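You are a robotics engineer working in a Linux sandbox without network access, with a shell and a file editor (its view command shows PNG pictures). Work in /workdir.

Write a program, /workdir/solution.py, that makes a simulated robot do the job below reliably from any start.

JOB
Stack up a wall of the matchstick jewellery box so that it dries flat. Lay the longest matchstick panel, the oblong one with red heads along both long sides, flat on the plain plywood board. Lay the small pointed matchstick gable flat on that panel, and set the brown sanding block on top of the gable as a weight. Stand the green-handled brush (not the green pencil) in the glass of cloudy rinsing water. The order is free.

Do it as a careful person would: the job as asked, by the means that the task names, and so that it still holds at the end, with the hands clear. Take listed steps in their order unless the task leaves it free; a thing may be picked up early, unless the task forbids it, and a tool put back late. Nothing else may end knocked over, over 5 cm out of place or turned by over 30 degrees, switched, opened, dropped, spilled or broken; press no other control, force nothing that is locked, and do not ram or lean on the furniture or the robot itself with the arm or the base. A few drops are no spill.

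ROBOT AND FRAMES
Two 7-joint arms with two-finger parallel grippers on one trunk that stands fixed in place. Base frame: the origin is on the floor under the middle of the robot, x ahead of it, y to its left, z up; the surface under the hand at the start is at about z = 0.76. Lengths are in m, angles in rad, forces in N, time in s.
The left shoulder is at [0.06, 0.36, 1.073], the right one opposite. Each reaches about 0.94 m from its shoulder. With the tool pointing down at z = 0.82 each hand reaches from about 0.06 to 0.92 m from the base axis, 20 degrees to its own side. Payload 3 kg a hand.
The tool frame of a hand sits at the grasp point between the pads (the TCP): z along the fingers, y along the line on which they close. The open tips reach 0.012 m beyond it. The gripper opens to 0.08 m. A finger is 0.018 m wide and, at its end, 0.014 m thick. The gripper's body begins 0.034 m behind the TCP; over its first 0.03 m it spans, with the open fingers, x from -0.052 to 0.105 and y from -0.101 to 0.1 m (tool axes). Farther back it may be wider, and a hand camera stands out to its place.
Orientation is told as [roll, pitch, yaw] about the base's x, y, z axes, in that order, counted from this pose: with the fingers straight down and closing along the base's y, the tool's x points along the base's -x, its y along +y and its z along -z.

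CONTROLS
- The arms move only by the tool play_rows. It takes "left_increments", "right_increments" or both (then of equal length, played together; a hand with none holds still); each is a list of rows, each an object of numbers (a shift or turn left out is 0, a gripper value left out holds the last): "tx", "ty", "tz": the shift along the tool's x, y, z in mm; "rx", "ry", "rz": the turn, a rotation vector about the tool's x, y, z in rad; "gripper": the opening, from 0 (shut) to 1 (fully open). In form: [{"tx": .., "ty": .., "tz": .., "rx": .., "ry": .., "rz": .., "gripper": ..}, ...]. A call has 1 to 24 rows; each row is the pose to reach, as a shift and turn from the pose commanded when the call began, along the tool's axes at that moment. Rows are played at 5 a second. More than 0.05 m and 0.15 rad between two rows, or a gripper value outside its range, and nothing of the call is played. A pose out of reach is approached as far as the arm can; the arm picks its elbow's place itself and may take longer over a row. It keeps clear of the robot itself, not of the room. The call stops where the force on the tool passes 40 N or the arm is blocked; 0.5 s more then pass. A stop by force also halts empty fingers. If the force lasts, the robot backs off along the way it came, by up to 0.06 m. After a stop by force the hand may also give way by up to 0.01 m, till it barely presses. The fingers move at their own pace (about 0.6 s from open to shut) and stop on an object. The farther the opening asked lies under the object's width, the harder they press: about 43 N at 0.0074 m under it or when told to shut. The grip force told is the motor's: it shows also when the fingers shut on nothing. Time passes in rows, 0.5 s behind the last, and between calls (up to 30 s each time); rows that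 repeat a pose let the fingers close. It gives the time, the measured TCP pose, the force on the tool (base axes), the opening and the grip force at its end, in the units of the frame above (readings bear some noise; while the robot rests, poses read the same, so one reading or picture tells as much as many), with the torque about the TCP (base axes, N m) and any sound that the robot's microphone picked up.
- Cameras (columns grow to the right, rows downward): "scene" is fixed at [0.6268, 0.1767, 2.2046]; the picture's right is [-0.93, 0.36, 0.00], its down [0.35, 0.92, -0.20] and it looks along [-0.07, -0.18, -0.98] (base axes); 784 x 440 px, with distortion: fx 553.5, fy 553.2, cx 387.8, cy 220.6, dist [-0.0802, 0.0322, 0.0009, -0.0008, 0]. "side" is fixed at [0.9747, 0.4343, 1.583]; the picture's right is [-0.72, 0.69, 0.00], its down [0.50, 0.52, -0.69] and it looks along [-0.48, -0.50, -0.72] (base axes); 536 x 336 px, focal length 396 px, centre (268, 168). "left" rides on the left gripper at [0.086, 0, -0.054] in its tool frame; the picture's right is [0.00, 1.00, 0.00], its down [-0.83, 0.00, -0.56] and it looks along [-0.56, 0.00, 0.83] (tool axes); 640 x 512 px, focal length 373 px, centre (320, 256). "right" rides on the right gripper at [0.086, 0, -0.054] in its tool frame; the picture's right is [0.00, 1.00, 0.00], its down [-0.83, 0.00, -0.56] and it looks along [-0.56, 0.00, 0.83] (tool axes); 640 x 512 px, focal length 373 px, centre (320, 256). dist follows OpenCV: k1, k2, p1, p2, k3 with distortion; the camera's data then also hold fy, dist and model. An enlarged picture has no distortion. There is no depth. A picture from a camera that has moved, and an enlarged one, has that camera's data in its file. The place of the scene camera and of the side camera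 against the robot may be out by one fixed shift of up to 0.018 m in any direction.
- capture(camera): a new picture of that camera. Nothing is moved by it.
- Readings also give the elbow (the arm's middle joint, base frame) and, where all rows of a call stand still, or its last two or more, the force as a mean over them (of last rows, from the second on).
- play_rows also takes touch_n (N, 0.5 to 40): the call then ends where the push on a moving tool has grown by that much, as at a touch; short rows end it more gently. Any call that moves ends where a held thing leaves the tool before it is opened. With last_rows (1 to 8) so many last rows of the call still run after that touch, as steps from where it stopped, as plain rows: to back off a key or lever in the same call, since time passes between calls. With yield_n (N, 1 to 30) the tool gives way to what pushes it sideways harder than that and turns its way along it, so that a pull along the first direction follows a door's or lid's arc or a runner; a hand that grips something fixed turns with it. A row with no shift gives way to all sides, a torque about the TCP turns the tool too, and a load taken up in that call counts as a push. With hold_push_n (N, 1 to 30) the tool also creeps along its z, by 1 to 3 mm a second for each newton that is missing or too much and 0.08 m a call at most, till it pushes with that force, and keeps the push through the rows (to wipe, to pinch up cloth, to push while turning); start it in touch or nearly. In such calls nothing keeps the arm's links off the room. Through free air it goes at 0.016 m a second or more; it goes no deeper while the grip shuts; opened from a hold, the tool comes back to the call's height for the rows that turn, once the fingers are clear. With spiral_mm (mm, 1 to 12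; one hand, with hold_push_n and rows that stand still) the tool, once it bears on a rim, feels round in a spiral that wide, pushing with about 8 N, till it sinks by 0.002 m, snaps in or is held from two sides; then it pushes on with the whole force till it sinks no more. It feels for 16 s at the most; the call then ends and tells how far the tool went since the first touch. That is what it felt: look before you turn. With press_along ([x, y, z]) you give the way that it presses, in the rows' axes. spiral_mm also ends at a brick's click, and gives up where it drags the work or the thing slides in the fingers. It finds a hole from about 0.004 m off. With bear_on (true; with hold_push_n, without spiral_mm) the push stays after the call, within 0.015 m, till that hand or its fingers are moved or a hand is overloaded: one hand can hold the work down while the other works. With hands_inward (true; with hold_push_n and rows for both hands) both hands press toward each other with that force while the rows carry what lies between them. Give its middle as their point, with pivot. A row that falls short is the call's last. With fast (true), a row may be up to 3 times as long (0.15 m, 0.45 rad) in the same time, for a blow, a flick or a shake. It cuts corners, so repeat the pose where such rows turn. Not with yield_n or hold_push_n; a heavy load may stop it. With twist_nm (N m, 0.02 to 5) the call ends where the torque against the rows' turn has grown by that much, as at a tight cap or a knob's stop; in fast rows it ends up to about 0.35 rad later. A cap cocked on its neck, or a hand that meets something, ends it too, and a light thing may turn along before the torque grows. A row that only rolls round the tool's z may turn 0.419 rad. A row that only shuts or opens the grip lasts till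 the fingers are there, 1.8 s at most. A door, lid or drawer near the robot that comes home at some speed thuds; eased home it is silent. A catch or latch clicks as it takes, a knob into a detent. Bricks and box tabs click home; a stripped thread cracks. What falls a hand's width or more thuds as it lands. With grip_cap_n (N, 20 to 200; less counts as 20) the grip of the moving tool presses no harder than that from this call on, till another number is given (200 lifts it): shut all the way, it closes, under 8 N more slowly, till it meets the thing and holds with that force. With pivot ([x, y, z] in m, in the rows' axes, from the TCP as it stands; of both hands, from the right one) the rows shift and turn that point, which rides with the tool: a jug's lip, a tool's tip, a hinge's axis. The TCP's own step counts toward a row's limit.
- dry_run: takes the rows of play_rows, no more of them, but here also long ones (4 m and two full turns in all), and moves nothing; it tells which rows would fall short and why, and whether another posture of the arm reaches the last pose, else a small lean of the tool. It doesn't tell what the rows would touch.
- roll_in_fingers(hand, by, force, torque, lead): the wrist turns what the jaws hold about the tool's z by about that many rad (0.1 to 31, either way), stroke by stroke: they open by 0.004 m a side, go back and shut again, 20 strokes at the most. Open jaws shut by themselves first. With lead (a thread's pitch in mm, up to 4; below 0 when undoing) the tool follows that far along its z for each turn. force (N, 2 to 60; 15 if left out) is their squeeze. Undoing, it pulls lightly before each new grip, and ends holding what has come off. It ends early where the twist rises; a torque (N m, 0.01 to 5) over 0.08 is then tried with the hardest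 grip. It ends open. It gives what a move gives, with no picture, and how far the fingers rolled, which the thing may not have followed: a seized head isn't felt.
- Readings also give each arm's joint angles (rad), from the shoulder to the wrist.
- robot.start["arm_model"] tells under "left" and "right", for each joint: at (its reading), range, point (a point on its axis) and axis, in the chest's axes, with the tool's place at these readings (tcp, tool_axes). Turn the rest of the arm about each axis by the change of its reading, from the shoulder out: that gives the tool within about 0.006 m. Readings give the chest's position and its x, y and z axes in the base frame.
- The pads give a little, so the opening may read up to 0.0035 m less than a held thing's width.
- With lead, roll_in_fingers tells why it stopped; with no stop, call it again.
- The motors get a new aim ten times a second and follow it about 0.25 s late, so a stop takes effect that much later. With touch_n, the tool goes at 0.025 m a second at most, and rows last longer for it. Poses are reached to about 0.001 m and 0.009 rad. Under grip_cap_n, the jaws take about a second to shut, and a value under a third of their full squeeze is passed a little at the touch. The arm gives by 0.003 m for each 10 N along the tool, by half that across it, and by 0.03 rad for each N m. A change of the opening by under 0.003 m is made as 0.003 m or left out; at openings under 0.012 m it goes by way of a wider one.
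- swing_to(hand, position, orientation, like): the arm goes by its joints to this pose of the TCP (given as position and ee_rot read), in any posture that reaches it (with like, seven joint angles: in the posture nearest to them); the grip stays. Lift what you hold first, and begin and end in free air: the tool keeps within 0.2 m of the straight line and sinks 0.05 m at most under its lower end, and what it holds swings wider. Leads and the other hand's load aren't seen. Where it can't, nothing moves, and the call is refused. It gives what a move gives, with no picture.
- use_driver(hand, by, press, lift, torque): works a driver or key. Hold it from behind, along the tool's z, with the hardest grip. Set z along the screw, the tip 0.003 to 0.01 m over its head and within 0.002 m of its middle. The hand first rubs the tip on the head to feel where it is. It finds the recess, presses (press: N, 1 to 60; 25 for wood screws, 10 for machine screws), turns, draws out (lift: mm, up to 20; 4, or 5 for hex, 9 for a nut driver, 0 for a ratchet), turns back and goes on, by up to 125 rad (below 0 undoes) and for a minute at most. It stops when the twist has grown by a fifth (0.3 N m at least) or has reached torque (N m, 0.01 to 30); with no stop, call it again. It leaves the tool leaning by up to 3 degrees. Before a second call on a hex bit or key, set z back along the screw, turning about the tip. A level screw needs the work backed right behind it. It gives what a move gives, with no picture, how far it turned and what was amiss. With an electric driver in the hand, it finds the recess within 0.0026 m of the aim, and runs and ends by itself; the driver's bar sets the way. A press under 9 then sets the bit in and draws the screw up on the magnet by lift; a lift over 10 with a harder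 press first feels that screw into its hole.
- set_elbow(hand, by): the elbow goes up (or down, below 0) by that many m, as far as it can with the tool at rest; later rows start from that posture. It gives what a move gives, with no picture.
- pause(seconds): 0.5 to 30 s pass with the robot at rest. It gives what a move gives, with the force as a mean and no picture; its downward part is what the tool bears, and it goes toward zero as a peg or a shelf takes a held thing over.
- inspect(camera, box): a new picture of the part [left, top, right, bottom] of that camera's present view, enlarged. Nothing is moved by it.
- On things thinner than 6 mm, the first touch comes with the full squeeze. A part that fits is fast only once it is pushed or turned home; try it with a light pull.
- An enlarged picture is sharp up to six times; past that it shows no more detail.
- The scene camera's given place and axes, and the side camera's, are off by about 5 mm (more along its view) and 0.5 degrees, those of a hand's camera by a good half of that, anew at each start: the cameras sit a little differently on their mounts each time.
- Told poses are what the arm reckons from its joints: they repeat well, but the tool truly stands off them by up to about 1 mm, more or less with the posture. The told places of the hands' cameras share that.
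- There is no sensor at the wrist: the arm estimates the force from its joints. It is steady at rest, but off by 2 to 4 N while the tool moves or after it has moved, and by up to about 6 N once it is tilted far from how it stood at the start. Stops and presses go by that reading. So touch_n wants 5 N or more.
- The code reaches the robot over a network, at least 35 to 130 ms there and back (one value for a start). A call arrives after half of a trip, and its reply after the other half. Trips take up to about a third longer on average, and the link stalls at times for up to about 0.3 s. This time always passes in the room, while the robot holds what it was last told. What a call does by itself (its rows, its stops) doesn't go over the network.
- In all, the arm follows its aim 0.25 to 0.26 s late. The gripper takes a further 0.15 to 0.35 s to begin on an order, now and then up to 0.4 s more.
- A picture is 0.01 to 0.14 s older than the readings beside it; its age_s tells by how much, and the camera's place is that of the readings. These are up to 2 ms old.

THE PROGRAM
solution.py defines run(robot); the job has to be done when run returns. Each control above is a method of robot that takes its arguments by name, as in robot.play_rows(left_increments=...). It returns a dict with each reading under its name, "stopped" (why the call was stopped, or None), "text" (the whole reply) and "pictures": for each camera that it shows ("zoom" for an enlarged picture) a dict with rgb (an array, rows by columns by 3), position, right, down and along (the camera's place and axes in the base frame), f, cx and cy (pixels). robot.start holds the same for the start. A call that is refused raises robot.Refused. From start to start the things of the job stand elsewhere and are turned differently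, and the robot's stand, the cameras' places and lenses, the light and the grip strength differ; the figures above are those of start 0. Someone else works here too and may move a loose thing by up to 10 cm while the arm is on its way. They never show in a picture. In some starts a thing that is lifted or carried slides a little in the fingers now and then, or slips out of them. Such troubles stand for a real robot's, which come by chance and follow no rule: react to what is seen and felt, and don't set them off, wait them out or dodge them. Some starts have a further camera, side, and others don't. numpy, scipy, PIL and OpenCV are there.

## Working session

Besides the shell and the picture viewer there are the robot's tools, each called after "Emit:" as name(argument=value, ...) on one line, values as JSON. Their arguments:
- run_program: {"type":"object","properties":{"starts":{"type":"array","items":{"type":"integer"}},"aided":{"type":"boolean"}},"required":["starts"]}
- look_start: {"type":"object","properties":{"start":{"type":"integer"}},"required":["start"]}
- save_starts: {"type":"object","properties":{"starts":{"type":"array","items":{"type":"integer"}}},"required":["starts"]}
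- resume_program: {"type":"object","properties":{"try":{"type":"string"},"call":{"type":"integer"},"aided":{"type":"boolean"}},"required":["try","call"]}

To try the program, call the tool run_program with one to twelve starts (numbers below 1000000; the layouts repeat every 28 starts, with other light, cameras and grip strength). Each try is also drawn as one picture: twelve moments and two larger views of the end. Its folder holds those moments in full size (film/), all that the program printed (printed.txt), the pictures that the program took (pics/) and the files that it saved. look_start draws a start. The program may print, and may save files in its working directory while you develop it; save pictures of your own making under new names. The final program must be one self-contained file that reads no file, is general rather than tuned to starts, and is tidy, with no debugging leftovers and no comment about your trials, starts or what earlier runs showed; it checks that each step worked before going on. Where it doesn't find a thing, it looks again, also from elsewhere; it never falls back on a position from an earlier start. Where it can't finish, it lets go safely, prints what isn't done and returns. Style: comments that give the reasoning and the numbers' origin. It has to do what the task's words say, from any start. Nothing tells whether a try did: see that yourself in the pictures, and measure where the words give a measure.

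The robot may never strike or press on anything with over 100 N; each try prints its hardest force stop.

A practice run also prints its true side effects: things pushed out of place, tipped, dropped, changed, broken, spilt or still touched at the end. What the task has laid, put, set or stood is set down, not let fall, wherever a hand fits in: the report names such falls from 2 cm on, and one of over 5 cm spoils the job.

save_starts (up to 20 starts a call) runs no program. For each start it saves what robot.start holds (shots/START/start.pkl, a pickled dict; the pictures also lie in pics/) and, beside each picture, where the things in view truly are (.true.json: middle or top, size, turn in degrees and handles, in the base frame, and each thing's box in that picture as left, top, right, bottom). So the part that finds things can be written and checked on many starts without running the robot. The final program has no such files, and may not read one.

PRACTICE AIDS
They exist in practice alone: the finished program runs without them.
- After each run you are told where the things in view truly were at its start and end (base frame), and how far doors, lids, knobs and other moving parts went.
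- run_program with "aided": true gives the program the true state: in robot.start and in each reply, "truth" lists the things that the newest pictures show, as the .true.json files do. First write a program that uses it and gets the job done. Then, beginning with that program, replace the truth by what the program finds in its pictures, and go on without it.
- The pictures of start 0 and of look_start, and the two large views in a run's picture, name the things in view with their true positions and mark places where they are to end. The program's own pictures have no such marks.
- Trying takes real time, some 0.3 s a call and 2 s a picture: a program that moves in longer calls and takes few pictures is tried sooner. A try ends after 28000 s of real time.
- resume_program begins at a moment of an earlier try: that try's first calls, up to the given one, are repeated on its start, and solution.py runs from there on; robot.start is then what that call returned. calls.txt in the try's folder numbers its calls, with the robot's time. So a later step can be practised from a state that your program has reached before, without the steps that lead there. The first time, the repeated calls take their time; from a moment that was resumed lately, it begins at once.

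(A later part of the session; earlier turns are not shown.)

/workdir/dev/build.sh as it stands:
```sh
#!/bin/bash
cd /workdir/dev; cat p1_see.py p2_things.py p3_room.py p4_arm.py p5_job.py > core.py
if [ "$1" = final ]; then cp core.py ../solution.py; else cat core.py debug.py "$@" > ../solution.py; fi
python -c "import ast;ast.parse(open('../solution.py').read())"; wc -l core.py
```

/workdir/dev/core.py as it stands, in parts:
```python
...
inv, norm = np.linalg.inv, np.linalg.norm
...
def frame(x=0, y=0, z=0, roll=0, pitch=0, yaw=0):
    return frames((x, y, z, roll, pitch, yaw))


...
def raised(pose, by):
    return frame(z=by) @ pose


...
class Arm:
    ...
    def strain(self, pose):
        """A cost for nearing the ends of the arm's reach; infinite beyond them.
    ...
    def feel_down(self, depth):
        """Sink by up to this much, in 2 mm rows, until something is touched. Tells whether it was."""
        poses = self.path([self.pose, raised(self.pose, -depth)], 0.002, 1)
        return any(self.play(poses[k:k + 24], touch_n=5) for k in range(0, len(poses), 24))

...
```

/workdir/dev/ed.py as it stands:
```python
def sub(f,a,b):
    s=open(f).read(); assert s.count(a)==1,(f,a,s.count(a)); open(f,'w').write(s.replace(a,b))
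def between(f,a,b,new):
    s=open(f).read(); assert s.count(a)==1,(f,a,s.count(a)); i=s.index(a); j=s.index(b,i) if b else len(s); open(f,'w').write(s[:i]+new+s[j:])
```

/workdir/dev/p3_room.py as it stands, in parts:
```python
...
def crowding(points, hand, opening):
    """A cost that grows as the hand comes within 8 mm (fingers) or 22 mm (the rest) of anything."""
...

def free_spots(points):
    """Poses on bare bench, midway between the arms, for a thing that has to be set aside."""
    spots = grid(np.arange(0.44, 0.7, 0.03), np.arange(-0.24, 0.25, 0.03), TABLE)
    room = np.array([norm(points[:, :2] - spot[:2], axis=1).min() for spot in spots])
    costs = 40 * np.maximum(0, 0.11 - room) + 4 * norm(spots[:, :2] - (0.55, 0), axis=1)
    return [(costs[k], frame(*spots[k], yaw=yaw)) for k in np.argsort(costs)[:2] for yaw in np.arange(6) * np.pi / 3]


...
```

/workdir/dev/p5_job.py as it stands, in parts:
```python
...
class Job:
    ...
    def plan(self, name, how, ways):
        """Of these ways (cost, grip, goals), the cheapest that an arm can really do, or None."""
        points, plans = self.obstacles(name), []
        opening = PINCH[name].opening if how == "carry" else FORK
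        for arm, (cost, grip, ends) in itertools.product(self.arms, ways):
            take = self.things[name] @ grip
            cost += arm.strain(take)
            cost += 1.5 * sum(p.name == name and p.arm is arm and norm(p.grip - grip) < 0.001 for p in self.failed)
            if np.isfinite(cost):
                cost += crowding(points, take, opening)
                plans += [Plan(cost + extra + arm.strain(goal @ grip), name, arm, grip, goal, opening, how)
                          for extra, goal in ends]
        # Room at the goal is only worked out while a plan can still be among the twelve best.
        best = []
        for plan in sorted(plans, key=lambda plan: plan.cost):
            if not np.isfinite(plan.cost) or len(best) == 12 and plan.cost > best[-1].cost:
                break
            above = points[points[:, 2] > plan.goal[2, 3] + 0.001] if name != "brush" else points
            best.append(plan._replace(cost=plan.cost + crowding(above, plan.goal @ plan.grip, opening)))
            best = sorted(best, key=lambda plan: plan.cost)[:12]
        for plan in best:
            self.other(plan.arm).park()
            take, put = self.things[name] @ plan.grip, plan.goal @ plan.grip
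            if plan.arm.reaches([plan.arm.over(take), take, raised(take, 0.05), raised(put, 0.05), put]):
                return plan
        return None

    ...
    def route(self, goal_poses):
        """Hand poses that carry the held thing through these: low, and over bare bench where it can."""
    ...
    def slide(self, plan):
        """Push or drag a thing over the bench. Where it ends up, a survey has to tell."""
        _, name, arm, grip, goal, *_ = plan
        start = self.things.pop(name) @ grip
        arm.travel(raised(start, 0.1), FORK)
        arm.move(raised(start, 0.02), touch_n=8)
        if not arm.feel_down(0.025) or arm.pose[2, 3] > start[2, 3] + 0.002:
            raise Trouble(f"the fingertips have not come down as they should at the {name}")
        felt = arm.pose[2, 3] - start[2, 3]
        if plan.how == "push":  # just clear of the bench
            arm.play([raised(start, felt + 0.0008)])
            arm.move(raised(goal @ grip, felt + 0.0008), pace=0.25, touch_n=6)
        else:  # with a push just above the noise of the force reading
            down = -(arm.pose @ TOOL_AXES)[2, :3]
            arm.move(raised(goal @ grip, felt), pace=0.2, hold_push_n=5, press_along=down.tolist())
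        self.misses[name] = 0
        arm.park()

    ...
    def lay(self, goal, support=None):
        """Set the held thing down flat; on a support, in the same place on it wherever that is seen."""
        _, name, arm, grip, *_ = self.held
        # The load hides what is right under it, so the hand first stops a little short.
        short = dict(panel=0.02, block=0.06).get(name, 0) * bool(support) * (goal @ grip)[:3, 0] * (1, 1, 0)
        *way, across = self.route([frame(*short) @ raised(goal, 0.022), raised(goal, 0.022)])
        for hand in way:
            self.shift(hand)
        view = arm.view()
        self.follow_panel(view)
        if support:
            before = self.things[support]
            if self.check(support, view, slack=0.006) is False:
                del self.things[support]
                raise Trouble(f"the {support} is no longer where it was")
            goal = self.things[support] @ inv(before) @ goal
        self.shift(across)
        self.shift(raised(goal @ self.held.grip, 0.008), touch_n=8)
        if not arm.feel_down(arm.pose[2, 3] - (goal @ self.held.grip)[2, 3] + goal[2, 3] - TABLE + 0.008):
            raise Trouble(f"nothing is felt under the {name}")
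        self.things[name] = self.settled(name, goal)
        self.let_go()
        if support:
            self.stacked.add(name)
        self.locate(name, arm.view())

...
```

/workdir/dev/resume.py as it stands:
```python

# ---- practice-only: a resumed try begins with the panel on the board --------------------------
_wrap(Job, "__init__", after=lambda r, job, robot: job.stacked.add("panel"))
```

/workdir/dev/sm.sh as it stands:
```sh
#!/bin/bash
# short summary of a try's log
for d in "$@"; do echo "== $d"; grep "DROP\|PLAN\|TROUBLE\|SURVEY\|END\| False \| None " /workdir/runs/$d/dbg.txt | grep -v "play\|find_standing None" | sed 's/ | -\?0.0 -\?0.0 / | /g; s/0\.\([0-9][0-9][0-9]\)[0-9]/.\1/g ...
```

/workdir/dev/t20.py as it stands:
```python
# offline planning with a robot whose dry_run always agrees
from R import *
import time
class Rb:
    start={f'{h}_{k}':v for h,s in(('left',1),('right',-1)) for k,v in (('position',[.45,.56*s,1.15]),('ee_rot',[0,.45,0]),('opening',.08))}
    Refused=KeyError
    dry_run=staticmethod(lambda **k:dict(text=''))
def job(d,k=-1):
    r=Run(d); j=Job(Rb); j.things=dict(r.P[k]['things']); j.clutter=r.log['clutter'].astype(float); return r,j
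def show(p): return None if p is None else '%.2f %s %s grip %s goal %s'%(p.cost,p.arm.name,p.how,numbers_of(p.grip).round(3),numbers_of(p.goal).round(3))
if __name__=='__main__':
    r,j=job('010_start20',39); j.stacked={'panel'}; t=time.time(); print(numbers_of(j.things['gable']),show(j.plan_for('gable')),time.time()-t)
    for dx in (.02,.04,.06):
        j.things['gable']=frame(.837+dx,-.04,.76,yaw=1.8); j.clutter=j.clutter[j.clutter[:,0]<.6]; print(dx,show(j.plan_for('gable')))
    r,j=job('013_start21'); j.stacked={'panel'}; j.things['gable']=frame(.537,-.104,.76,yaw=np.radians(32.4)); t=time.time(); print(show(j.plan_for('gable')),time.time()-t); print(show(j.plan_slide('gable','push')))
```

Emit:
resume_program(try="010_start20", call=120, aided=true)

```text
start 20: the program ran to its end; ended at 947 s after 342 calls; force stops 0; side effects: none; picture: runs/015_start20/film.png
truly, at the start (base frame, m): long matchstick panel middle [0.704, 0.078, 0.763], turned -33.0 degrees; plywood base middle [0.449, -0.292, 0.762], turned 100.0 degrees; matchstick gable middle [0.813, -0.173, 0.762], turned -177.0 degrees; sanding block middle [0.482, 0.311, 0.775], turned -169.0 degrees; glue brush middle [0.715, -0.222, 0.764], turned -112.0 degrees; water glass top [0.446, -0.492, 0.769], turned -24.0 degrees; rinsing glass middle [0.446, -0.492, 0.803], turned -24.0 degrees; varnish brush middle [0.702, -0.344, 0.766], turned -4.0 degrees; paint brush middle [0.696, -0.393, 0.765], turned 7.0 degrees; card strip middle [0.701, -0.018, 0.76], its own corners [[0.665, -0.004, 0.76], [0.67, -0.041, 0.76], [0.737, -0.033, 0.76], [0.733, 0.004, 0.76]], 100% lying open; match middle [0.63, 0.29, 0.761], turned -71.0 degrees; match middle [0.616, 0.301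, 0.761], turned -66.0 degrees; match middle [0.656, 0.274, 0.761], turned -43.0 degrees; match middle [0.626, 0.306, 0.764], turned 33.0 degrees; match middle [0.687, 0.274, 0.761], turned -114.0 degrees; match middle [0.636, 0.318, 0.761], turned 113.0 degrees
truly, at the end (base frame, m): long matchstick panel middle [0.448, -0.291, 0.767], turned -85.0 degrees; plywood base middle [0.449, -0.292, 0.762], turned 100.0 degrees; matchstick gable middle [0.449, -0.29, 0.771], turned 179.0 degrees; sanding block middle [0.453, -0.291, 0.787], turned 101.0 degrees; glue brush middle [0.42, -0.48, 0.846], turned -26.0 degrees; water glass top [0.446, -0.492, 0.769], turned -24.0 degrees; rinsing glass middle [0.446, -0.492, 0.803], turned -24.0 degrees; spray bottle trigger middle [0.776, -0.657, 0.985], turned to -0.0 degrees (shut 0.0, open 20.0); matchbox middle [0.635, 0.53, 0.767], turned -96.0 degrees; green matchbox tray middle [0.635, 0.53, 0.764], slid to 0.0 (shut 0.0, open 0.04); matchbox middle [0.64, 0.615, 0.767], turned -87.0 degrees; purple matchbox tray middle [0.64, 0.615, 0.764], slid to 0.0 (shut 0.0, open 0.04); matchbox middle [0.645, 0.445, 0.767], turned 8.0 degrees; sponge middle [0.665, -0.675, 0.776]; blue matchbox tray middle [0.645, 0.445, 0.764], slid to 0.0 (shut 0.0, open 0.04)
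truly, parts that move: spray bottle trigger turns from 0 (shut) to 20 (open) degrees: -0 at the start, -0 to -0 on the way, -0 at the end; green matchbox tray slides from 0 (shut) to 40 (open) mm: 0 at the start, 0 to 0 on the way, 0 at the end; purple matchbox tray slides from 0 (shut) to 40 (open) mm: 0 at the start, 0 to 0 on the way, 0 at the end; blue matchbox tray slides from 0 (shut) to 40 (open) mm: 0 at the start, 0 to 0 on the way, 0 at the end; desk fan vanes turns from 0 (shut) to 180 (open) degrees: 0 at the start, 0 to 0 on the way, 0 at the end; press wheel turns from 0 (shut) to 1440 (open) degrees: 0 at the start, 0 to 0 on the way, 0 at the end; tweezer leg turns from 0 (shut) to 4 (open) degrees: -0 at the start, -0 to -0 on the way, -0 at the end; lamp switch turns from -8 (shut) to 8 (open) degrees: 8 at the start, 8 to 8 on the way, 8 at the end
Trying again: the fingertips have not come down as they should at the gable.
Trying again: the left arm does not get where it should.
Trying again: the left arm does not get where it should.
Trying again: the left arm does not get where it should.
Trying again: the left arm was stopped: stopped in row 10 (left hand): the held thing left the tool; the commanded pose is now the measured one.
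All done.
```

```bash
cd /workdir/dev && ./sm.sh 014_start21 015_start20; grep -n -B12 "TROUBLE" ../runs/015_start20/dbg.txt | cut -c1-210 | head -90
```

```text
== 014_start21
 284.6 SURVEY
 311.9   find board 0 None true [0.497, -0.073, 0.762] yaw -134 tilt 0
 326.0 PLAN gable carry 10.61 right grip [.000 .007 .012 | 0.0] goal [.500 -.068 .769 | 46.5]
 326.0 PLAN gable push 0.55 left grip [.010 -.045 .012 | -77.0] goal [.501 -.072 .760 | 33.5]
 355.2 SURVEY
 393.1 PLAN gable carry 0.10 right grip [.000 .007 .012 | 0.0] goal [.500 -.068 .769 | 46.5]
 422.5 PLAN block carry 0.07 right grip [.000 .000 .020 | 0.0] goal [.501 -.066 .772 | 46.2]
 457.9 PLAN brush carry 0.31 right grip [-.060 .000 .012 | 0.0] goal [.458 -.391 .856 | 0.0 62.0 0.0]
 513.7 SURVEY
 545.1 END cpu 23
== 015_start20
 231.6 SURVEY
 259.0   find board 0 None true [0.449, -0.292, 0.762] yaw 100 tilt 0
 270.0 PLAN gable carry None
 270.0 PLAN gable carry None
 270.0 PLAN gable push None
 270.0 PLAN gable drag 4.35 right grip [-.000 -.001 .018 | 0.0 28.6 61.9] goal [.762 -.071 .760 | 103.1]
 270.0 PLAN brush carry 1.55 right grip [-.060 .000 .013 | 0.0 8.6 180.0] goal [.421 -.478 .856 | 0.0 62.0 -30.0]
 338.2 PLAN gable carry None
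 338.2 PLAN gable carry None
 338.2 PLAN gable push None
 338.2 PLAN gable drag 4.35 right grip [-.000 -.001 .018 | 0.0 28.6 61.9] goal [.762 -.071 .760 | 103.1]
 360.8 TROUBLE the fingertips have not come down as they should at the gable
 373.7 SURVEY
 400.9 PLAN gable carry None
 400.9 PLAN gable carry None
 400.9 PLAN gable push None
 400.9 PLAN gable drag 4.49 right grip [-.000 -.001 .018 | 0.0 28.6 76.9] goal [.760 -.092 .760 | 103.1]
 445.0 SURVEY
 472.3 PLAN gable carry 0.25 right grip [.000 .007 .012 | 0.0] goal [.452 -.294 .769 | 100.8]
 519.5 PLAN block carry 0.48 left grip [.010 .000 .020 | 0.0] goal [.452 -.292 .772 | -78.8]
 553.9 TROUBLE the left arm does not get where it should
 580.7 SURVEY
 607.9 PLAN block carry 0.15 left grip [.000 .000 .020 | 0.0] goal [.452 -.292 .772 | -78.8]
 642.5 TROUBLE the left arm does not get where it should
 667.2 SURVEY
 694.5 PLAN block carry 0.25 left grip [.000 .000 .020 | 180.0] goal [.452 -.292 .772 | 101.2]
 736.6 TROUBLE the left arm does not get where it should
 768.4 SURVEY
 795.7 PLAN block carry 0.40 left grip [-.010 .000 .020 | 0.0] goal [.452 -.292 .772 | -78.8]
 831.3 TROUBLE the left arm does not get where it should
 836.3 TROUBLE the left arm was stopped: stopped in row 10 (left hand): the held thing left the tool; the commanded pose is now the measured one
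 843.4 SURVEY
 870.8 PLAN block carry 0.21 right grip [.000 .000 .020 | 0.0] goal [.452 -.292 .772 | 101.2]
 910.7 SURVEY
 946.7 END cpu 84
41- 318.4   grip [-0.0618 0.0007 0.0103 | -0.3 10.5 179.8] true [0.408, -0.47, 0.945] yaw -31 tilt 61 [0.4051 -0.4686 0.9473 | -0.3 62.3 -29.8]
42- 320.9   picture 14 left [0.6579 -0.1051 1.0726 | 0.4 -38.3 -118.9]
43- 320.9    HELD brush mid [-63.   1. -20.] yaw -0 tilt 61 op 0.0044
44- 320.9   grip [-0.0614 0.0007 0.0146 | -0.3 7.9 179.8] true [0.412, -0.473, 0.905] yaw -31 tilt 61 [0.4080 -0.4705 0.9068 | -0.3 59.8 -30.3]
45- 327.2   play right [0.4072 -0.4695 0.9177 | 0.0 -54.3 149.7] op 0.0294 0.0 [2.1, -1.5, -0.4] {} None
46- 328.8   picture 15 left [0.6579 -0.1051 1.0726 | 0.4 -38.3 -118.9]
47- 328.8   picture 16 right [0.4567 -0.4985 0.9585 | 0.0 -54.3 149.7]
48- 328.8   find_standing [0.4183 -0.4799 0.8438 | -0.0 54.0 -24.0] true [0.42, -0.48, 0.846] yaw -26 tilt 54
49- 338.2 PLAN gable carry None
50- 338.2 PLAN gable carry None
51- 338.2 PLAN gable push None
52- 338.2 PLAN gable drag 4.35 right grip [-0.0009 -0.0017 0.0183 | 0.0 28.6 61.9] goal [0.7620 -0.0712 0.7600 | 0.0 0.0 103.1]
53: 360.8 TROUBLE the fingertips have not come down as they should at the gable
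--
106- 510.4   picture 37 right [0.4458 -0.2959 0.8918 | 0.1 0.0 100.8]
107- 510.4   check gable True [0.4523 -0.2920 0.7690 | 0.0 0.0 101.2] d [2.5 0.  0.  0.  0.  0.4] [0.95 0.95] [1. 1.] true [0.449, -0.29, 0.771] yaw 101 tilt 0
108- 519.5 PLAN block carry 0.48 left grip [0.0100 0.0000 0.0200 | 0.0 0.0 0.0] goal [0.4523 -0.2920 0.7720 | 0.0 0.0 -78.8]
109- 524.3   picture 38 left [0.4908 0.3118 0.9011 | 0.0 -0.2 11.8]
110- 524.3   check block True [0.4806 0.3111 0.7600 | 0.0 0.0 10.3] d [ 0.7  1.2  0.   0.   0.  -1.3] [0.99 1.   1.  ] [1. 1. 1.] true [0.482, 0.311, 0.775] yaw -169 tilt 0
111- 528.2   picture 39 left [0.4894 0.3135 0.8237 | 0.1 0.1 10.2]
112- 528.2   check block True [0.4811 0.3114 0.7600 | 0.0 0.0 10.3] d [ 0.5  0.2  0.   0.   0.  -0. ] [1. 1. 1.] [1. 1. 1.] true [0.482, 0.311, 0.775] yaw -169 tilt 0
113- 536.7   play left [0.4913 0.3123 0.7807 | 0.1 0.1 10.2] op 0.0619 21.3 [1.8, -0.6, 0.7] {'grip_cap_n': 30} None
114- 536.7   picture 40 left [0.4913 0.3123 0.7807 | 0.1 0.1 10.2]
115- 536.7   check block True [0.4817 0.3108 0.7600 | 0.0 0.0 10.3] d [ 0.5 -0.7  0.   0.   0.  -0. ] [1.   0.94 1.  ] [0.5  1.   0.98] true [0.482, 0.31, 0.775] yaw -170 tilt 0
116- 536.7   grip [0.0097 -0.0002 0.0207 | 0.1 0.1 -0.1] HELD block mid [-10.  -1.  -6.] yaw -0 tilt 0 op 0.0619
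117- 536.7   route [0.4913 0.3123 0.9807 | 0.1 0.1 10.2] [0.4656 -0.3605 0.9807 | 0.1 0.1 -78.9] [0.4540 -0.3016 0.9807 | 0.1 0.1 -78.9]
118: 553.9 TROUBLE the left arm does not get where it should
--
139- 607.9   check gable True [0.4525 -0.2928 0.7690 | 0.0 0.0 101.6] d [-0.8  0.   0.   0.   0.   0.4] [0.92 0.72] [1. 1.] true [0.449, -0.29, 0.771] yaw 101 tilt 0
140- 607.9   undone ['block'] clutter 87929 [array([-0.001, -0.004, -0.002]), array([ 0.001,  0.003, -0.008])]
141- 607.9 PLAN block carry 0.15 left grip [0.0000 0.0000 0.0200 | 0.0 0.0 0.0] goal [0.4523 -0.2920 0.7720 | 0.0 0.0 -78.8]
142- 614.6   picture 51 left [0.4798 0.3087 0.8993 | 0.1 0.1 10.4]
143- 614.6   check block True [0.4799 0.3101 0.7600 | 0.0 0.0 10.0] d [ 0.5  1.8  0.   0.   0.  -0.5] [0.97 1.   0.99] [1. 1. 1.] true [0.482, 0.31, 0.775] yaw -170 tilt 0
144- 618.5   picture 52 left [0.4810 0.3100 0.8242 | 0.2 -0.2 10.1]
145- 618.5   check block True [0.4809 0.3102 0.7600 | 0.0 0.0 10.3] d [1.  0.  0.  0.  0.  0.3] [0.99 1.   0.99] [1. 1. 1.] true [0.482, 0.31, 0.775] yaw -170 tilt 0
146- 627.0   play left [0.4807 0.3101 0.7805 | -0.0 0.2 10.1] op 0.0619 21.5 [1.2, 0.2, -0.9] {'grip_cap_n': 30} None
147- 627.0   picture 53 left [0.4807 0.3101 0.7805 | -0.0 0.2 10.1]
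148- 627.0   check block True [0.4812 0.3103 0.7600 | 0.0 0.0 10.3] d [ 0.2  0.   0.   0.   0.  -0. ] [0.93 1.   0.98] [0.55 0.5  0.93] true [0.482, 0.31, 0.775] yaw -170 tilt 0
149- 627.0   grip [-0.0005 -0.0001 0.0205 | -0.0 0.2 -0.2] HELD block mid [ 1. -0. -5.] yaw -0 tilt 0 op 0.0619
150- 627.0   route [0.4807 0.3101 0.9805 | -0.0 0.2 10.1] [0.4636 -0.3504 0.9805 | -0.0 0.2 -79.0] [0.4522 -0.2915 0.9805 | -0.0 0.2 -79.0]
151: 642.5 TROUBLE the left arm does not get where it should
--
172- 694.5   check gable True [0.4524 -0.2925 0.7690 | 0.0 0.0 102.0] d [-0.5  0.   0.   0.   0.   0.8] [0.91 0.73] [1. 1.] true [0.449, -0.29, 0.771] yaw 101 tilt 0
173- 694.5   undone ['block'] clutter 92033 [array([-0.001, -0.004, -0.002]), array([ 0.001,  0.003, -0.008])]
174- 694.5 PLAN block carry 0.25 left grip [0.0000 0.0000 0.0200 | 0.0 0.0 180.0] goal [0.4523 -0.2920 0.7720 | 0.0 0.0 101.2]
175- 708.1   picture 64 left [0.4810 0.3087 0.9000 | 0.1 -0.2 -169.8]
176- 708.1   check block True [0.4820 0.3102 0.7600 | 0.0 0.0 10.0] d [ 1.5  1.3  0.   0.   0.  -0.5] [1.   1.   0.98] [1. 1. 1.] true [0.483, 0.31, 0.775] yaw -170 tilt 0
177- 712.0   picture 65 left [0.4821 0.3106 0.8235 | -0.1 0.2 -169.8]
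178- 712.0   check block True [0.4821 0.3097 0.7600 | 0.0 0.0 10.0] d [ 0.  -0.5  0.   0.   0.   0. ] [0.99 1.   0.96] [1. 1. 1.] true [0.483, 0.31, 0.775] yaw -170 tilt 0
179- 720.5   play left [0.4823 0.3097 0.7803 | 0.1 -0.2 -170.3] op 0.0621 20.6 [1.1, -0.8, 0.4] {'grip_cap_n': 30} None
180- 720.5   picture 66 left [0.4823 0.3097 0.7803 | 0.1 -0.2 -170.3]
181- 720.5   check block True [0.4826 0.3098 0.7600 | 0.0 0.0 9.7] d [ 0.5  0.   0.   0.   0.  -0.3] [1. 1. 1.] [0.55 0.5  0.91] true [0.483, 0.31, 0.775] yaw -170 tilt 0
182- 720.5   grip [-0.0003 -0.0000 0.0203 | 0.1 -0.2 180.0] HELD block mid [-1. -0. -5.] yaw 0 tilt 0 op 0.0621
183- 720.5   route [0.4823 0.3097 0.9803 | 0.1 -0.2 -170.3] [0.4640 -0.3512 0.9803 | 0.1 -0.2 -78.9] [0.4524 -0.2923 0.9803 | 0.1 -0.2 -78.9]
184: 736.6 TROUBLE the left arm does not get where it should
--
205- 795.7   check gable True [0.4525 -0.2928 0.7690 | 0.0 0.0 102.0] d [-0.8  0.   0.   0.   0.   0.8] [0.92 0.72] [1. 1.] true [0.449, -0.29, 0.771] yaw 101 tilt 0
206- 795.7   undone ['block'] clutter 91516 [array([-0.001, -0.004, -0.002]), array([ 0.001,  0.003, -0.008])]
207- 795.7 PLAN block carry 0.40 left grip [-0.0100 0.0000 0.0200 | 0.0 0.0 0.0] goal [0.4523 -0.2920 0.7720 | 0.0 0.0 -78.8]
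208- 802.5   picture 77 left [0.4711 0.3066 0.8998 | 0.0 -0.2 10.4]
209- 802.5   check block True [0.4811 0.3095 0.7600 | 0.0 0.0 9.7] d [ 1.   1.   0.   0.   0.  -0.8] [0.97 1.   0.99] [1. 1. 1.] true [0.482, 0.309, 0.775] yaw -170 tilt 0
210- 806.4   picture 78 left [0.4708 0.3086 0.8241 | 0.0 -0.2 10.0]
211- 806.4   check block True [0.4814 0.3095 0.7600 | 0.0 0.0 10.0] d [ 0.3 -0.   0.   0.   0.   0.3] [0.99 1.   1.  ] [1. 1. 1.] true [0.482, 0.309, 0.775] yaw -170 tilt 0
212- 814.9   play left [0.4719 0.3073 0.7804 | -0.1 0.3 10.0] op 0.0619 20.8 [0.4, -0.4, 0.4] {'grip_cap_n': 30} None
213- 814.9   picture 79 left [0.4719 0.3073 0.7804 | -0.1 0.3 10.0]
214- 814.9   check block True [0.4815 0.3091 0.7600 | 0.0 0.0 10.3] d [ 0.  -0.5  0.   0.   0.   0.3] [0.99 1.   1.  ] [0.38 0.5  0.83] true [0.482, 0.309, 0.775] yaw -170 tilt 0
215- 814.9   grip [-0.0097 -0.0000 0.0204 | -0.1 0.3 -0.2] HELD block mid [10. -0. -5.] yaw -0 tilt 0 op 0.0619
216- 814.9   route [0.4719 0.3073 0.9804 | -0.1 0.3 10.0] [0.4618 -0.3414 0.9804 | -0.1 0.3 -79.1] [0.4504 -0.2825 0.9804 | -0.1 0.3 -79.1]
217: 831.3 TROUBLE the left arm does not get where it should
218- 831.3   route [0.4657 -0.1043 0.9798 | -0.1 0.5 -46.7] [0.4688 0.1018 0.9798 | -0.1 0.4 -18.5] [0.4718 0.3078 0.8104 | -0.1 0.3 9.8] [0.4718 0.3078 0.8104 | -0.1 0.3 9.8]
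219- 836.3   play left [0.4673 0.0711 0.9802 | -0.1 0.4 -22.3] op 0.0000 16.9 [-0.5, -0.9, -0.4] {} stopped in row 10 (left hand): the held thing left the tool; the commanded pose is now the measured one
220: 836.3 TROUBLE the left arm was stopped: stopped in row 10 (left hand): the held thing left the tool; the commanded pose is now the measured one
```

```bash
cd /workdir/runs/015_start20 && awk '$0 ~ /3[4-6][0-9]\.[0-9]/' calls.txt | cut -c1-260 | head -30; sed -n 49,90p dbg.txt | cut -c1-200 | grep -v picture; cd ../014_start21; sed -n 1,60p dbg.txt | cut -c1-200 | grep -v picture
```

```text
173 345.9 s dry_run
174 347.0 s play_rows
175 351.9 s play_rows
176 353.7 s play_rows
177 357.6 s play_rows
178 360.8 s play_rows
179 362.7 s play_rows
180 365.0 s play_rows
181 369.4 s play_rows
 338.2 PLAN gable carry None
 338.2 PLAN gable carry None
 338.2 PLAN gable push None
 338.2 PLAN gable drag 4.35 right grip [-0.0009 -0.0017 0.0183 | 0.0 28.6 61.9] goal [0.7620 -0.0712 0.7600 | 0.0 0.0 103.1]
 360.8 TROUBLE the fingertips have not come down as they should at the gable
 362.7   play right [0.8389 -0.0914 0.7778 | 0.1 29.1 165.0] op 0.0114 0.2 [0.8, -2.8, 5.1] {} None
 373.7 SURVEY
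 400.9   check glass True [0.4458 -0.4925 0.7600 | 0.0 0.0 0.0] d [-0.3 -0.2  0.   0.   0.   0. ] [0.85 0.87 0.89] [1. 1. 1.] true [0.446, -0.492, 0.803] yaw -24 tilt 0
 400.9   find_standing [0.4197 -0.4827 0.8495 | -0.0 60.0 -20.0] true [0.42, -0.48, 0.846] yaw -26 tilt 54
 400.9   check block True [0.4801 0.3100 0.7600 | 0.0 0.0 10.5] d [ 0.   0.2  0.   0.   0.  -1. ] [1. 1. 1.] [0.62 0.5  0.58] true [0.482, 0.311, 0.775] yaw -169 tilt 0
 400.9   find gable 0 [0.8383 -0.0921 0.7600 | 0.0 0.0 103.1] true [0.834, -0.088, 0.762] yaw -257 tilt 0
 400.9   check panel True [0.4482 -0.2928 0.7640 | 0.0 0.0 99.4] d [ 2.5  0.2  0.   0.   0.  -1.4] [0.98 1.   0.93] [1. 1. 1.] true [0.448, -0.291, 0.767] yaw -80 tilt 0
 400.9   undone ['gable', 'block'] clutter 86291 [array([-0.001, -0.004, -0.002]), array([ 0.001,  0.003, -0.008])]
 400.9 PLAN gable carry None
 400.9 PLAN gable carry None
 400.9 PLAN gable push None
 400.9 PLAN gable drag 4.49 right grip [-0.0004 -0.0019 0.0183 | 0.0 28.6 76.9] goal [0.7603 -0.0921 0.7600 | 0.0 0.0 103.1]
 429.8   play right [0.8401 -0.0932 0.7777 | 0.1 28.4 -180.0] op 0.0122 0.0 [3.1, -0.4, -0.2] {'touch_n': 5} stopped in row 13 (r
 445.0 SURVEY
 472.3   check glass True [0.4455 -0.4925 0.7600 | 0.0 0.0 0.0] d [-0.5 -0.3  0.   0.   0.   0. ] [0.85 0.87 0.86] [1. 1. 1.] true [0.446, -0.492, 0.803] yaw -24 tilt 0
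 472.3   find_standing [0.4197 -0.4827 0.8495 | -0.0 60.0 -20.0] true [0.42, -0.48, 0.846] yaw -26 tilt 54
 472.3   check block True [0.4802 0.3095 0.7600 | 0.0 0.0 10.8] d [-0.  -0.2  0.   0.   0.  -0.8] [1.   1.   0.99] [0.62 0.5  0.58] true [0.482, 0.311, 0.775] yaw -169 tilt 0
 472.3   find gable 0 [0.7620 -0.0910 0.7600 | 0.0 0.0 103.1] true [0.758, -0.087, 0.762] yaw -258 tilt 0
 472.3   check panel True [0.4479 -0.2926 0.7640 | 0.0 0.0 99.8] d [ 2.8  0.5  0.   0.   0.  -1. ] [1.   1.   0.95] [1. 1. 1.] true [0.448, -0.291, 0.767] yaw -80 tilt 0
 472.3   undone ['gable', 'block'] clutter 86993 [array([-0.001, -0.004, -0.002]), array([ 0.001,  0.003, -0.008])]
 472.3 PLAN gable carry 0.25 right grip [0.0000 0.0073 0.0125 | 0.0 0.0 0.0] goal [0.4528 -0.2945 0.7690 | 0.0 0.0 100.8]
 284.6 SURVEY
 311.9   find glass 0 [0.4870 -0.3885 0.7600 | 0.0 0.0 0.0] true [0.486, -0.393, 0.803] yaw -41 tilt 0
 311.9   find_standing None true [0.695, -0.269, 0.764] yaw 3 tilt 0
 311.9   find brush 0 [0.6955 -0.2647 0.7600 | 0.0 0.0 3.1] true [0.695, -0.269, 0.764] yaw 3 tilt 0
 311.9   find block 0 [0.4823 0.2156 0.7600 | 0.0 0.0 105.7] true [0.484, 0.215, 0.775] yaw -74 tilt 0
 311.9   find gable 0 [0.5363 -0.1052 0.7600 | 0.0 0.0 33.5] true [0.537, -0.105, 0.768] yaw 31 tilt 18
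 311.9   find panel 0.004 [0.4975 -0.0652 0.7640 | 0.0 0.0 46.5] true [0.498, -0.07, 0.767] yaw 46 tilt 0
 311.9   find panel 0 [0.4975 -0.0652 0.7640 | 0.0 0.0 46.5] true [0.498, -0.07, 0.767] yaw 46 tilt 0
 311.9   find board 0 None true [0.497, -0.073, 0.762] yaw -134 tilt 0
 323.2   check glass True [0.4873 -0.3915 0.7600 | 0.0 0.0 0.0] d [ 0.2 -3.   0.   0.   0.   0. ] [0.97 1.   0.87] [1. 1. 1.] true [0.486, -0.393, 0.803] yaw -41 tilt 0
 326.0   undone ['gable', 'block', 'brush'] clutter 120763 [array([-0.002, -0.001, -0.   ]), array([-0.003, -0.   , -0.004])]
 326.0 PLAN gable carry 10.61 right grip [0.0000 0.0073 0.0125 | 0.0 0.0 0.0] goal [0.5004 -0.0680 0.7690 | 0.0 0.0 46.5]
 326.0 PLAN gable push 0.55 left grip [0.0105 -0.0452 0.0125 | 0.0 0.0 -77.0] goal [0.5015 -0.0722 0.7600 | 0.0 0.0 33.5]
 342.3   play left [0.5694 -0.1376 0.7721 | -0.1 0.4 -43.4] op 0.0115 0.2 [-0.2, -1.1, -0.7] {'touch_n': 5} stopped in row 13 (l
 355.2 SURVEY
 382.4   check glass True [0.4888 -0.3912 0.7600 | 0.0 0.0 0.0] d [1.5 0.2 0.  0.  0.  0. ] [0.54 1.   0.6 ] [0.53 0.62 0.47] true [0.486, -0.393, 0.803] yaw -41 tilt 0
 382.4   find_standing None true [0.695, -0.269, 0.764] yaw 3 tilt 0
 382.4   find brush 0 [0.6955 -0.2650 0.7600 | 0.0 0.0 3.2] true [0.695, -0.269, 0.764] yaw 3 tilt 0
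 382.4   check block True [0.4831 0.2158 0.7600 | 0.0 0.0 105.7] d [-0.  -0.8  0.   0.   0.  -0. ] [0.93 0.98 0.99] [0.5  0.69 0.67] true [0.484, 0.215, 0.775] yaw -74 tilt 0
 382.4   find gable 0 [0.5205 -0.0918 0.7690 | 0.0 0.0 50.4] true [0.518, -0.091, 0.771] yaw 49 tilt 0
 390.3   check glass True [0.4868 -0.3910 0.7600 | 0.0 0.0 0.0] d [-0.5  0.5  0.   0.   0.   0. ] [0.94 1.   0.88] [1. 1. 1.] true [0.486, -0.393, 0.803] yaw -41 tilt 0
 393.1   undone ['gable', 'block', 'brush'] clutter 113671 [array([-0.002, -0.001, -0.   ]), array([-0.003, -0.   , -0.004])]
 393.1 PLAN gable carry 0.10 right grip [0.0000 0.0073 0.0125 | 0.0 0.0 0.0] goal [0.5004 -0.0680 0.7690 | 0.0 0.0 46.5]
 399.4   check gable True [0.5187 -0.0939 0.7690 | 0.0 0.0 49.6] d [-2.7  0.   0.   0.   0.  -0.8] [0.94 0.94] [0.8  0.84] true [0.518, -0.091, 0.771] yaw 49 tilt 0
 404.4   check gable True [0.5181 -0.0943 0.7690 | 0.0 0.0 49.6] d [-0.8  0.3  0.   0.   0.   0. ] [0.94 0.89] [0.89 0.9 ] true [0.518, -0.091, 0.771] yaw 49 tilt 0
 410.7   play right [0.5130 -0.0901 0.7826 | 0.1 0.1 49.4] op 0.0496 17.2 [-0.4, 0.7, -0.5] {'grip_cap_n': 20} None
 410.7   check gable True [0.5181 -0.0943 0.7690 | 0.0 0.0 50.0] d [0.  0.  0.  0.  0.  0.4] [0.94 0.89] [0.86 0.86] true [0.518, -0.09, 0.771] yaw 49 tilt 0
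 410.7   grip [-0.0000 0.0066 0.0136 | 0.1 0.1 -0.6] HELD gable mid [  3.  -4. -12.] yaw 0 tilt 0 op 0.0496
 410.7   route [0.5130 -0.0901 0.8036 | 0.1 0.1 49.4] [0.4956 -0.0634 0.8046 | 0.1 0.1 45.9] [0.4956 -0.0634 0.8046 | 0.1 0.1 45.9]
 414.1    HELD gable mid [  3.  -4. -12.] yaw 0 tilt 0 op 0.0496
 414.1   check panel True [0.4958 -0.0684 0.7640 | 0.0 0.0 46.5] d [-3.4 -1.   0.   0.   0.   0. ] [1.  1.  0.6] [0.6  0.5  0.75] true [0.497, -0.069, 0.767] yaw 46 tilt 0
 418.6   play right [0.4963 -0.0631 0.7825 | 0.1 0.0 46.0] op 0.0496 16.9 [0.4, 1.0, 0.7] {'touch_n': 5} stopped in row 7 (ri
 420.8   play right [0.4963 -0.0631 0.7825 | 0.1 0.0 46.0] op 0.0655 0.0 [0.3, 1.0, -0.3] {} None
 422.5   check gable True [0.5014 -0.0669 0.7690 | 0.0 0.0 46.2] d [ 1.5 -0.   0.   0.   0.  -0.4] [0.95 0.95] [1. 1.] true [0.501, -0.064, 0.771] yaw 46 tilt 0
 422.5 PLAN block carry 0.07 right grip [0.0000 0.0000 0.0200 | 0.0 0.0 0.0] goal [0.5014 -0.0669 0.7720 | 0.0 0.0 46.2]
 429.8   check block True [0.4829 0.2166 0.7600 | 0.0 0.0 106.0] d [ 0.8 -0.7  0.   0.   0.   0.3] [1. 1. 1.] [1. 1. 1.] true [0.484, 0.215, 0.775] yaw -74 tilt 0
```

```bash
cd /workdir/dev && cat > e7.py <<'EOF'
from ed import *
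f='p5_job.py'
sub(f,'arm.feel_down(0.025) or','arm.feel_down(0.03) or')
sub('p3_room.py','''def free_spots(points):''','''def stops(name, goal, grip):
    """Where a thing goes before it is laid: as it hides what is right under it, first a little short."""
    short = dict(panel=0.02, block=0.06).get(name, 0) * (goal @ grip)[:3, 0] * (1, 1, 0)
    return [frame(*short) @ raised(goal, 0.022), raised(goal, 0.022)]


def free_spots(points):''')
sub(f,'''        # The load hides what is right under it, so the hand first stops a little short.
        short = dict(panel=0.02, block=0.06).get(name, 0) * bool(support) * (goal @ grip)[:3, 0] * (1, 1, 0)
        *way, across = self.route([frame(*short) @ raised(goal, 0.022), raised(goal, 0.022)])
''','''        *way, across = self.route(stops(name, goal, grip) if support else [raised(goal, 0.022)] * 2)
''')
sub(f,'''            cost += 1.5 * sum(p.name == name and p.arm is arm and norm(p.grip - grip) < 0.001 for p in self.failed)
''','''            cost += sum(0.3 + (norm(p.grip - grip) < 0.001) for p in self.failed if p.name == name and p.arm is arm)
''')
sub(f,'''            best.append(plan._replace(cost=plan.cost + crowding(above, plan.goal @ plan.grip, opening)))
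            best = sorted(best, key=lambda plan: plan.cost)[:12]
''','''            cost = plan.cost + crowding(above, plan.goal @ plan.grip, opening)
            if how == "carry":
                cost += plan.arm.strain(stops(name, plan.goal, plan.grip)[0] @ plan.grip)
            if np.isfinite(cost):
                best = sorted(best + [plan._replace(cost=cost)], key=lambda plan: plan.cost)[:12]
''')
EOF
python e7.py && ./build.sh resume.py && python t20.py
```

```text
1224 core.py
[ 0.837 -0.092  0.76   0.     0.     1.8  ] 4.35 right drag grip [-0.001 -0.002  0.018  0.     0.5    1.08 ] goal [ 0.762 -0.072  0.76   0.     0.     1.8  ] 8.492959260940552
0.02 9.42 right push grip [ 0.001 -0.03   0.015  0.     0.7    1.603] goal [ 0.782 -0.06   0.76   0.     0.     1.8  ]
0.04 6.89 right drag grip [-0.     0.001  0.018  0.     0.7    1.603] goal [ 0.802 -0.06   0.76   0.     0.     1.8  ]
0.06 None
0.56 left push grip [ 0.011 -0.046  0.012  0.     0.    -1.328] goal [ 0.504 -0.072  0.76   0.     0.     0.565] 0.5938351154327393
None
```

Emit:
resume_program(try="013_start17", call=104, aided=true)

```text
start 17: the program ran to its end; ended at 586 s after 187 calls; force stops 0; side effects: none; picture: runs/016_start17/film.png
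truly, at the start (base frame, m): long matchstick panel middle [0.772, 0.137, 0.763], turned -30.0 degrees; plywood base middle [0.455, 0.068, 0.762], turned 117.0 degrees; matchstick gable middle [0.785, -0.054, 0.762], turned 124.0 degrees; sanding block middle [0.512, 0.459, 0.775], turned -10.0 degrees; glue brush middle [0.666, -0.222, 0.764], turned -19.0 degrees; water glass top [0.406, -0.183, 0.769], turned -129.0 degrees; rinsing glass middle [0.406, -0.183, 0.803], turned -129.0 degrees; match middle [0.616, 0.351, 0.761], turned -66.0 degrees; match middle [0.63, 0.34, 0.761], turned -71.0 degrees; match middle [0.626, 0.356, 0.764], turned 33.0 degrees; match middle [0.656, 0.324, 0.761], turned -43.0 degrees; match middle [0.636, 0.368, 0.761], turned 113.0 degrees; match middle [0.636, 0.373, 0.764], turned 7.0 degrees; varnish brush middle [0.702, -0.294, 0.766], turned -4.0 degrees; match middle [0.674, 0.339, 0.761], turned 106.0 degrees; match middle [0.687, 0.324, 0.761], turned -114.0 degrees
truly, at the end (base frame, m): long matchstick panel middle [0.454, 0.067, 0.767], turned -68.0 degrees; plywood base middle [0.455, 0.068, 0.762], turned 117.0 degrees; matchstick gable middle [0.454, 0.072, 0.771], turned -163.0 degrees; sanding block middle [0.459, 0.072, 0.787], turned -61.0 degrees; glue brush middle [0.378, -0.183, 0.846], turned 0.0 degrees; water glass top [0.406, -0.183, 0.769], turned -129.0 degrees; spray bottle trigger middle [0.776, -0.607, 0.985], turned to -0.0 degrees (shut 0.0, open 20.0); matchbox middle [0.635, 0.58, 0.767], turned -96.0 degrees; green matchbox tray middle [0.635, 0.58, 0.764], slid to 0.0 (shut 0.0, open 0.04); matchbox middle [0.645, 0.495, 0.767], turned 8.0 degrees; blue matchbox tray middle [0.645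, 0.495, 0.764], slid to 0.0 (shut 0.0, open 0.04); sponge middle [0.665, -0.625, 0.776]; matchbox middle [0.64, 0.665, 0.767], turned -87.0 degrees; match middle [0.616, 0.426, 0.761], turned -88.0 degrees; match middle [0.635, 0.424, 0.764], turned 64.0 degrees
truly, parts that move: spray bottle trigger turns from 0 (shut) to 20 (open) degrees: -0 at the start, -0 to -0 on the way, -0 at the end; blue matchbox tray slides from 0 (shut) to 40 (open) mm: 0 at the start, 0 to 0 on the way, 0 at the end; desk fan vanes turns from 0 (shut) to 180 (open) degrees: 0 at the start, 0 to 0 on the way, 0 at the end; tweezer leg turns from 0 (shut) to 4 (open) degrees: -0 at the start, -0 to -0 on the way, -0 at the end; dial turns from 0 (shut) to 355 (open) degrees: 0 at the start, 0 to 0 on the way, 0 at the end; lamp switch turns from -8 (shut) to 8 (open) degrees: 8 at the start, 8 to 8 on the way, 8 at the end; purple matchbox tray slides from 0 (shut) to 40 (open) mm: 0 at the start, 0 to 0 on the way, 0 at the end; green matchbox tray slides from 0 (shut) to 40 (open) mm: 0 at the start, 0 to 0 on the way, 0 at the end
All done.
```

Emit:
resume_program(try="013_start18", call=207, aided=true)

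```text
start 18: the program ran to its end; ended at 1236 s after 358 calls; force stops 0; side effects: none; picture: runs/017_start18/film.png
truly, at the start (base frame, m): long matchstick panel middle [0.667, 0.014, 0.763], turned -47.0 degrees; plywood base middle [0.575, -0.152, 0.762], turned -171.0 degrees; matchstick gable middle [0.791, -0.165, 0.762], turned 146.0 degrees; sanding block middle [0.462, 0.018, 0.775], turned 140.0 degrees; glue brush middle [0.695, -0.319, 0.764], turned 3.0 degrees; water glass top [0.395, -0.243, 0.769], turned -147.0 degrees; varnish brush middle [0.702, -0.394, 0.766], turned -4.0 degrees; rinsing glass middle [0.395, -0.243, 0.803], turned -147.0 degrees; paint brush middle [0.696, -0.443, 0.765], turned 7.0 degrees; glue dish middle [0.855, -0.355, 0.773], turned -90.0 degrees; varnish jar lid middle [0.825, -0.535, 0.807], turned -110.0 degrees; card strip middle [0.701, -0.068, 0.76], its own corners [[0.665, -0.054, 0.76], [0.67, -0.091, 0.76], [0.737, -0.083, 0.76], [0.733, -0.046, 0.76]], 100% lying open; varnish jar middle [0.825, -0.535, 0.785], turned -110.0 degrees; match middle [0.616, 0.251, 0.761], turned -66.0 degrees; match middle [0.63, 0.24, 0.761], turned -71.0 degrees; match middle [0.626, 0.256, 0.764], turned 33.0 degrees
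truly, at the end (base frame, m): long matchstick panel middle [0.576, -0.152, 0.767], turned 3.0 degrees; plywood base middle [0.575, -0.152, 0.762], turned -171.0 degrees; matchstick gable middle [0.58, -0.152, 0.771], turned 86.0 degrees; sanding block middle [0.59, -0.215, 0.78], turned 10.0 degrees; glue brush middle [0.367, -0.245, 0.846], turned 1.0 degrees; water glass top [0.395, -0.243, 0.769], turned -147.0 degrees; spray bottle trigger middle [0.776, -0.707, 0.985], turned to -0.0 degrees (shut 0.0, open 20.0); matchbox middle [0.64, 0.565, 0.767], turned -87.0 degrees; purple matchbox tray middle [0.64, 0.565, 0.764], slid to 0.0 (shut 0.0, open 0.04); matchbox middle [0.635, 0.48, 0.767], turned -96.0 degrees; green matchbox tray middle [0.635, 0.48, 0.764], slid to 0.0 (shut 0.0, open 0.04)
truly, parts that move: spray bottle trigger turns from 0 (shut) to 20 (open) degrees: -0 at the start, -0 to -0 on the way, -0 at the end; green matchbox tray slides from 0 (shut) to 40 (open) mm: 0 at the start, 0 to 0 on the way, 0 at the end; press wheel turns from 0 (shut) to 1440 (open) degrees: 0 at the start, 0 to 0 on the way, 0 at the end; blue matchbox tray slides from 0 (shut) to 40 (open) mm: 0 at the start, 0 to 0 on the way, 0 at the end; tweezer leg turns from 0 (shut) to 4 (open) degrees: -0 at the start, -0 to -0 on the way, -0 at the end; dial turns from 0 (shut) to 355 (open) degrees: 0 at the start, 0 to 0 on the way, 0 at the end; lamp switch turns from -8 (shut) to 8 (open) degrees: 8 at the start, 8 to 8 on the way, 8 at the end; purple matchbox tray slides from 0 (shut) to 40 (open) mm: 0 at the start, 0 to 0 on the way, 0 at the end
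Trying again: the left arm was stopped: stopped in row 5 (left hand): the force on the tool changed by as much as was asked; the commanded pose now lies on the row's line, as far along as the tool got.
Trying again: the right arm was stopped: stopped in row 5 (right hand): the force on the tool changed by as much as was asked; the commanded pose now lies on the row's line, as far along as the tool got.
Trying again: the left arm was stopped: stopped in row 5 (left hand): the force on the tool changed by as much as was asked; the commanded pose now lies on the row's line, as far along as the tool got.
Trying again: the right arm was stopped: stopped in row 5 (right hand): the force on the tool changed by as much as was asked; the commanded pose now lies on the row's line, as far along as the tool got.
Trying again: the left arm was stopped: stopped in row 5 (left hand): the force on the tool changed by as much as was asked; the commanded pose now lies on the row's line, as far along as the tool got.
Trying again: the right arm was stopped: stopped in row 5 (right hand): the force on the tool changed by as much as was asked; the commanded pose now lies on the row's line, as far along as the tool got.
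Trying again: the left arm was stopped: stopped in row 5 (left hand): the force on the tool changed by as much as was asked; the commanded pose now lies on the row's line, as far along as the tool got.
Trying again: the right arm was stopped: stopped in row 5 (right hand): the force on the tool changed by as much as was asked; the commanded pose now lies on the row's line, as far along as the tool got.
Trying again: the left arm was stopped: stopped in row 5 (left hand): the force on the tool changed by as much as was asked; the commanded pose now lies on the row's line, as far along as the tool got.
Trying again: the right arm was stopped: stopped in row 5 (right hand): the force on the tool changed by as much as was asked; the commanded pose now lies on the row's line, as far along as the tool got.
Trying again: the left arm was stopped: stopped in row 5 (left hand): the force on the tool changed by as much as was asked; the commanded pose now lies on the row's line, as far along as the tool got.
Not done: the gable is not on the panel; the sanding block is not on the gable.
```

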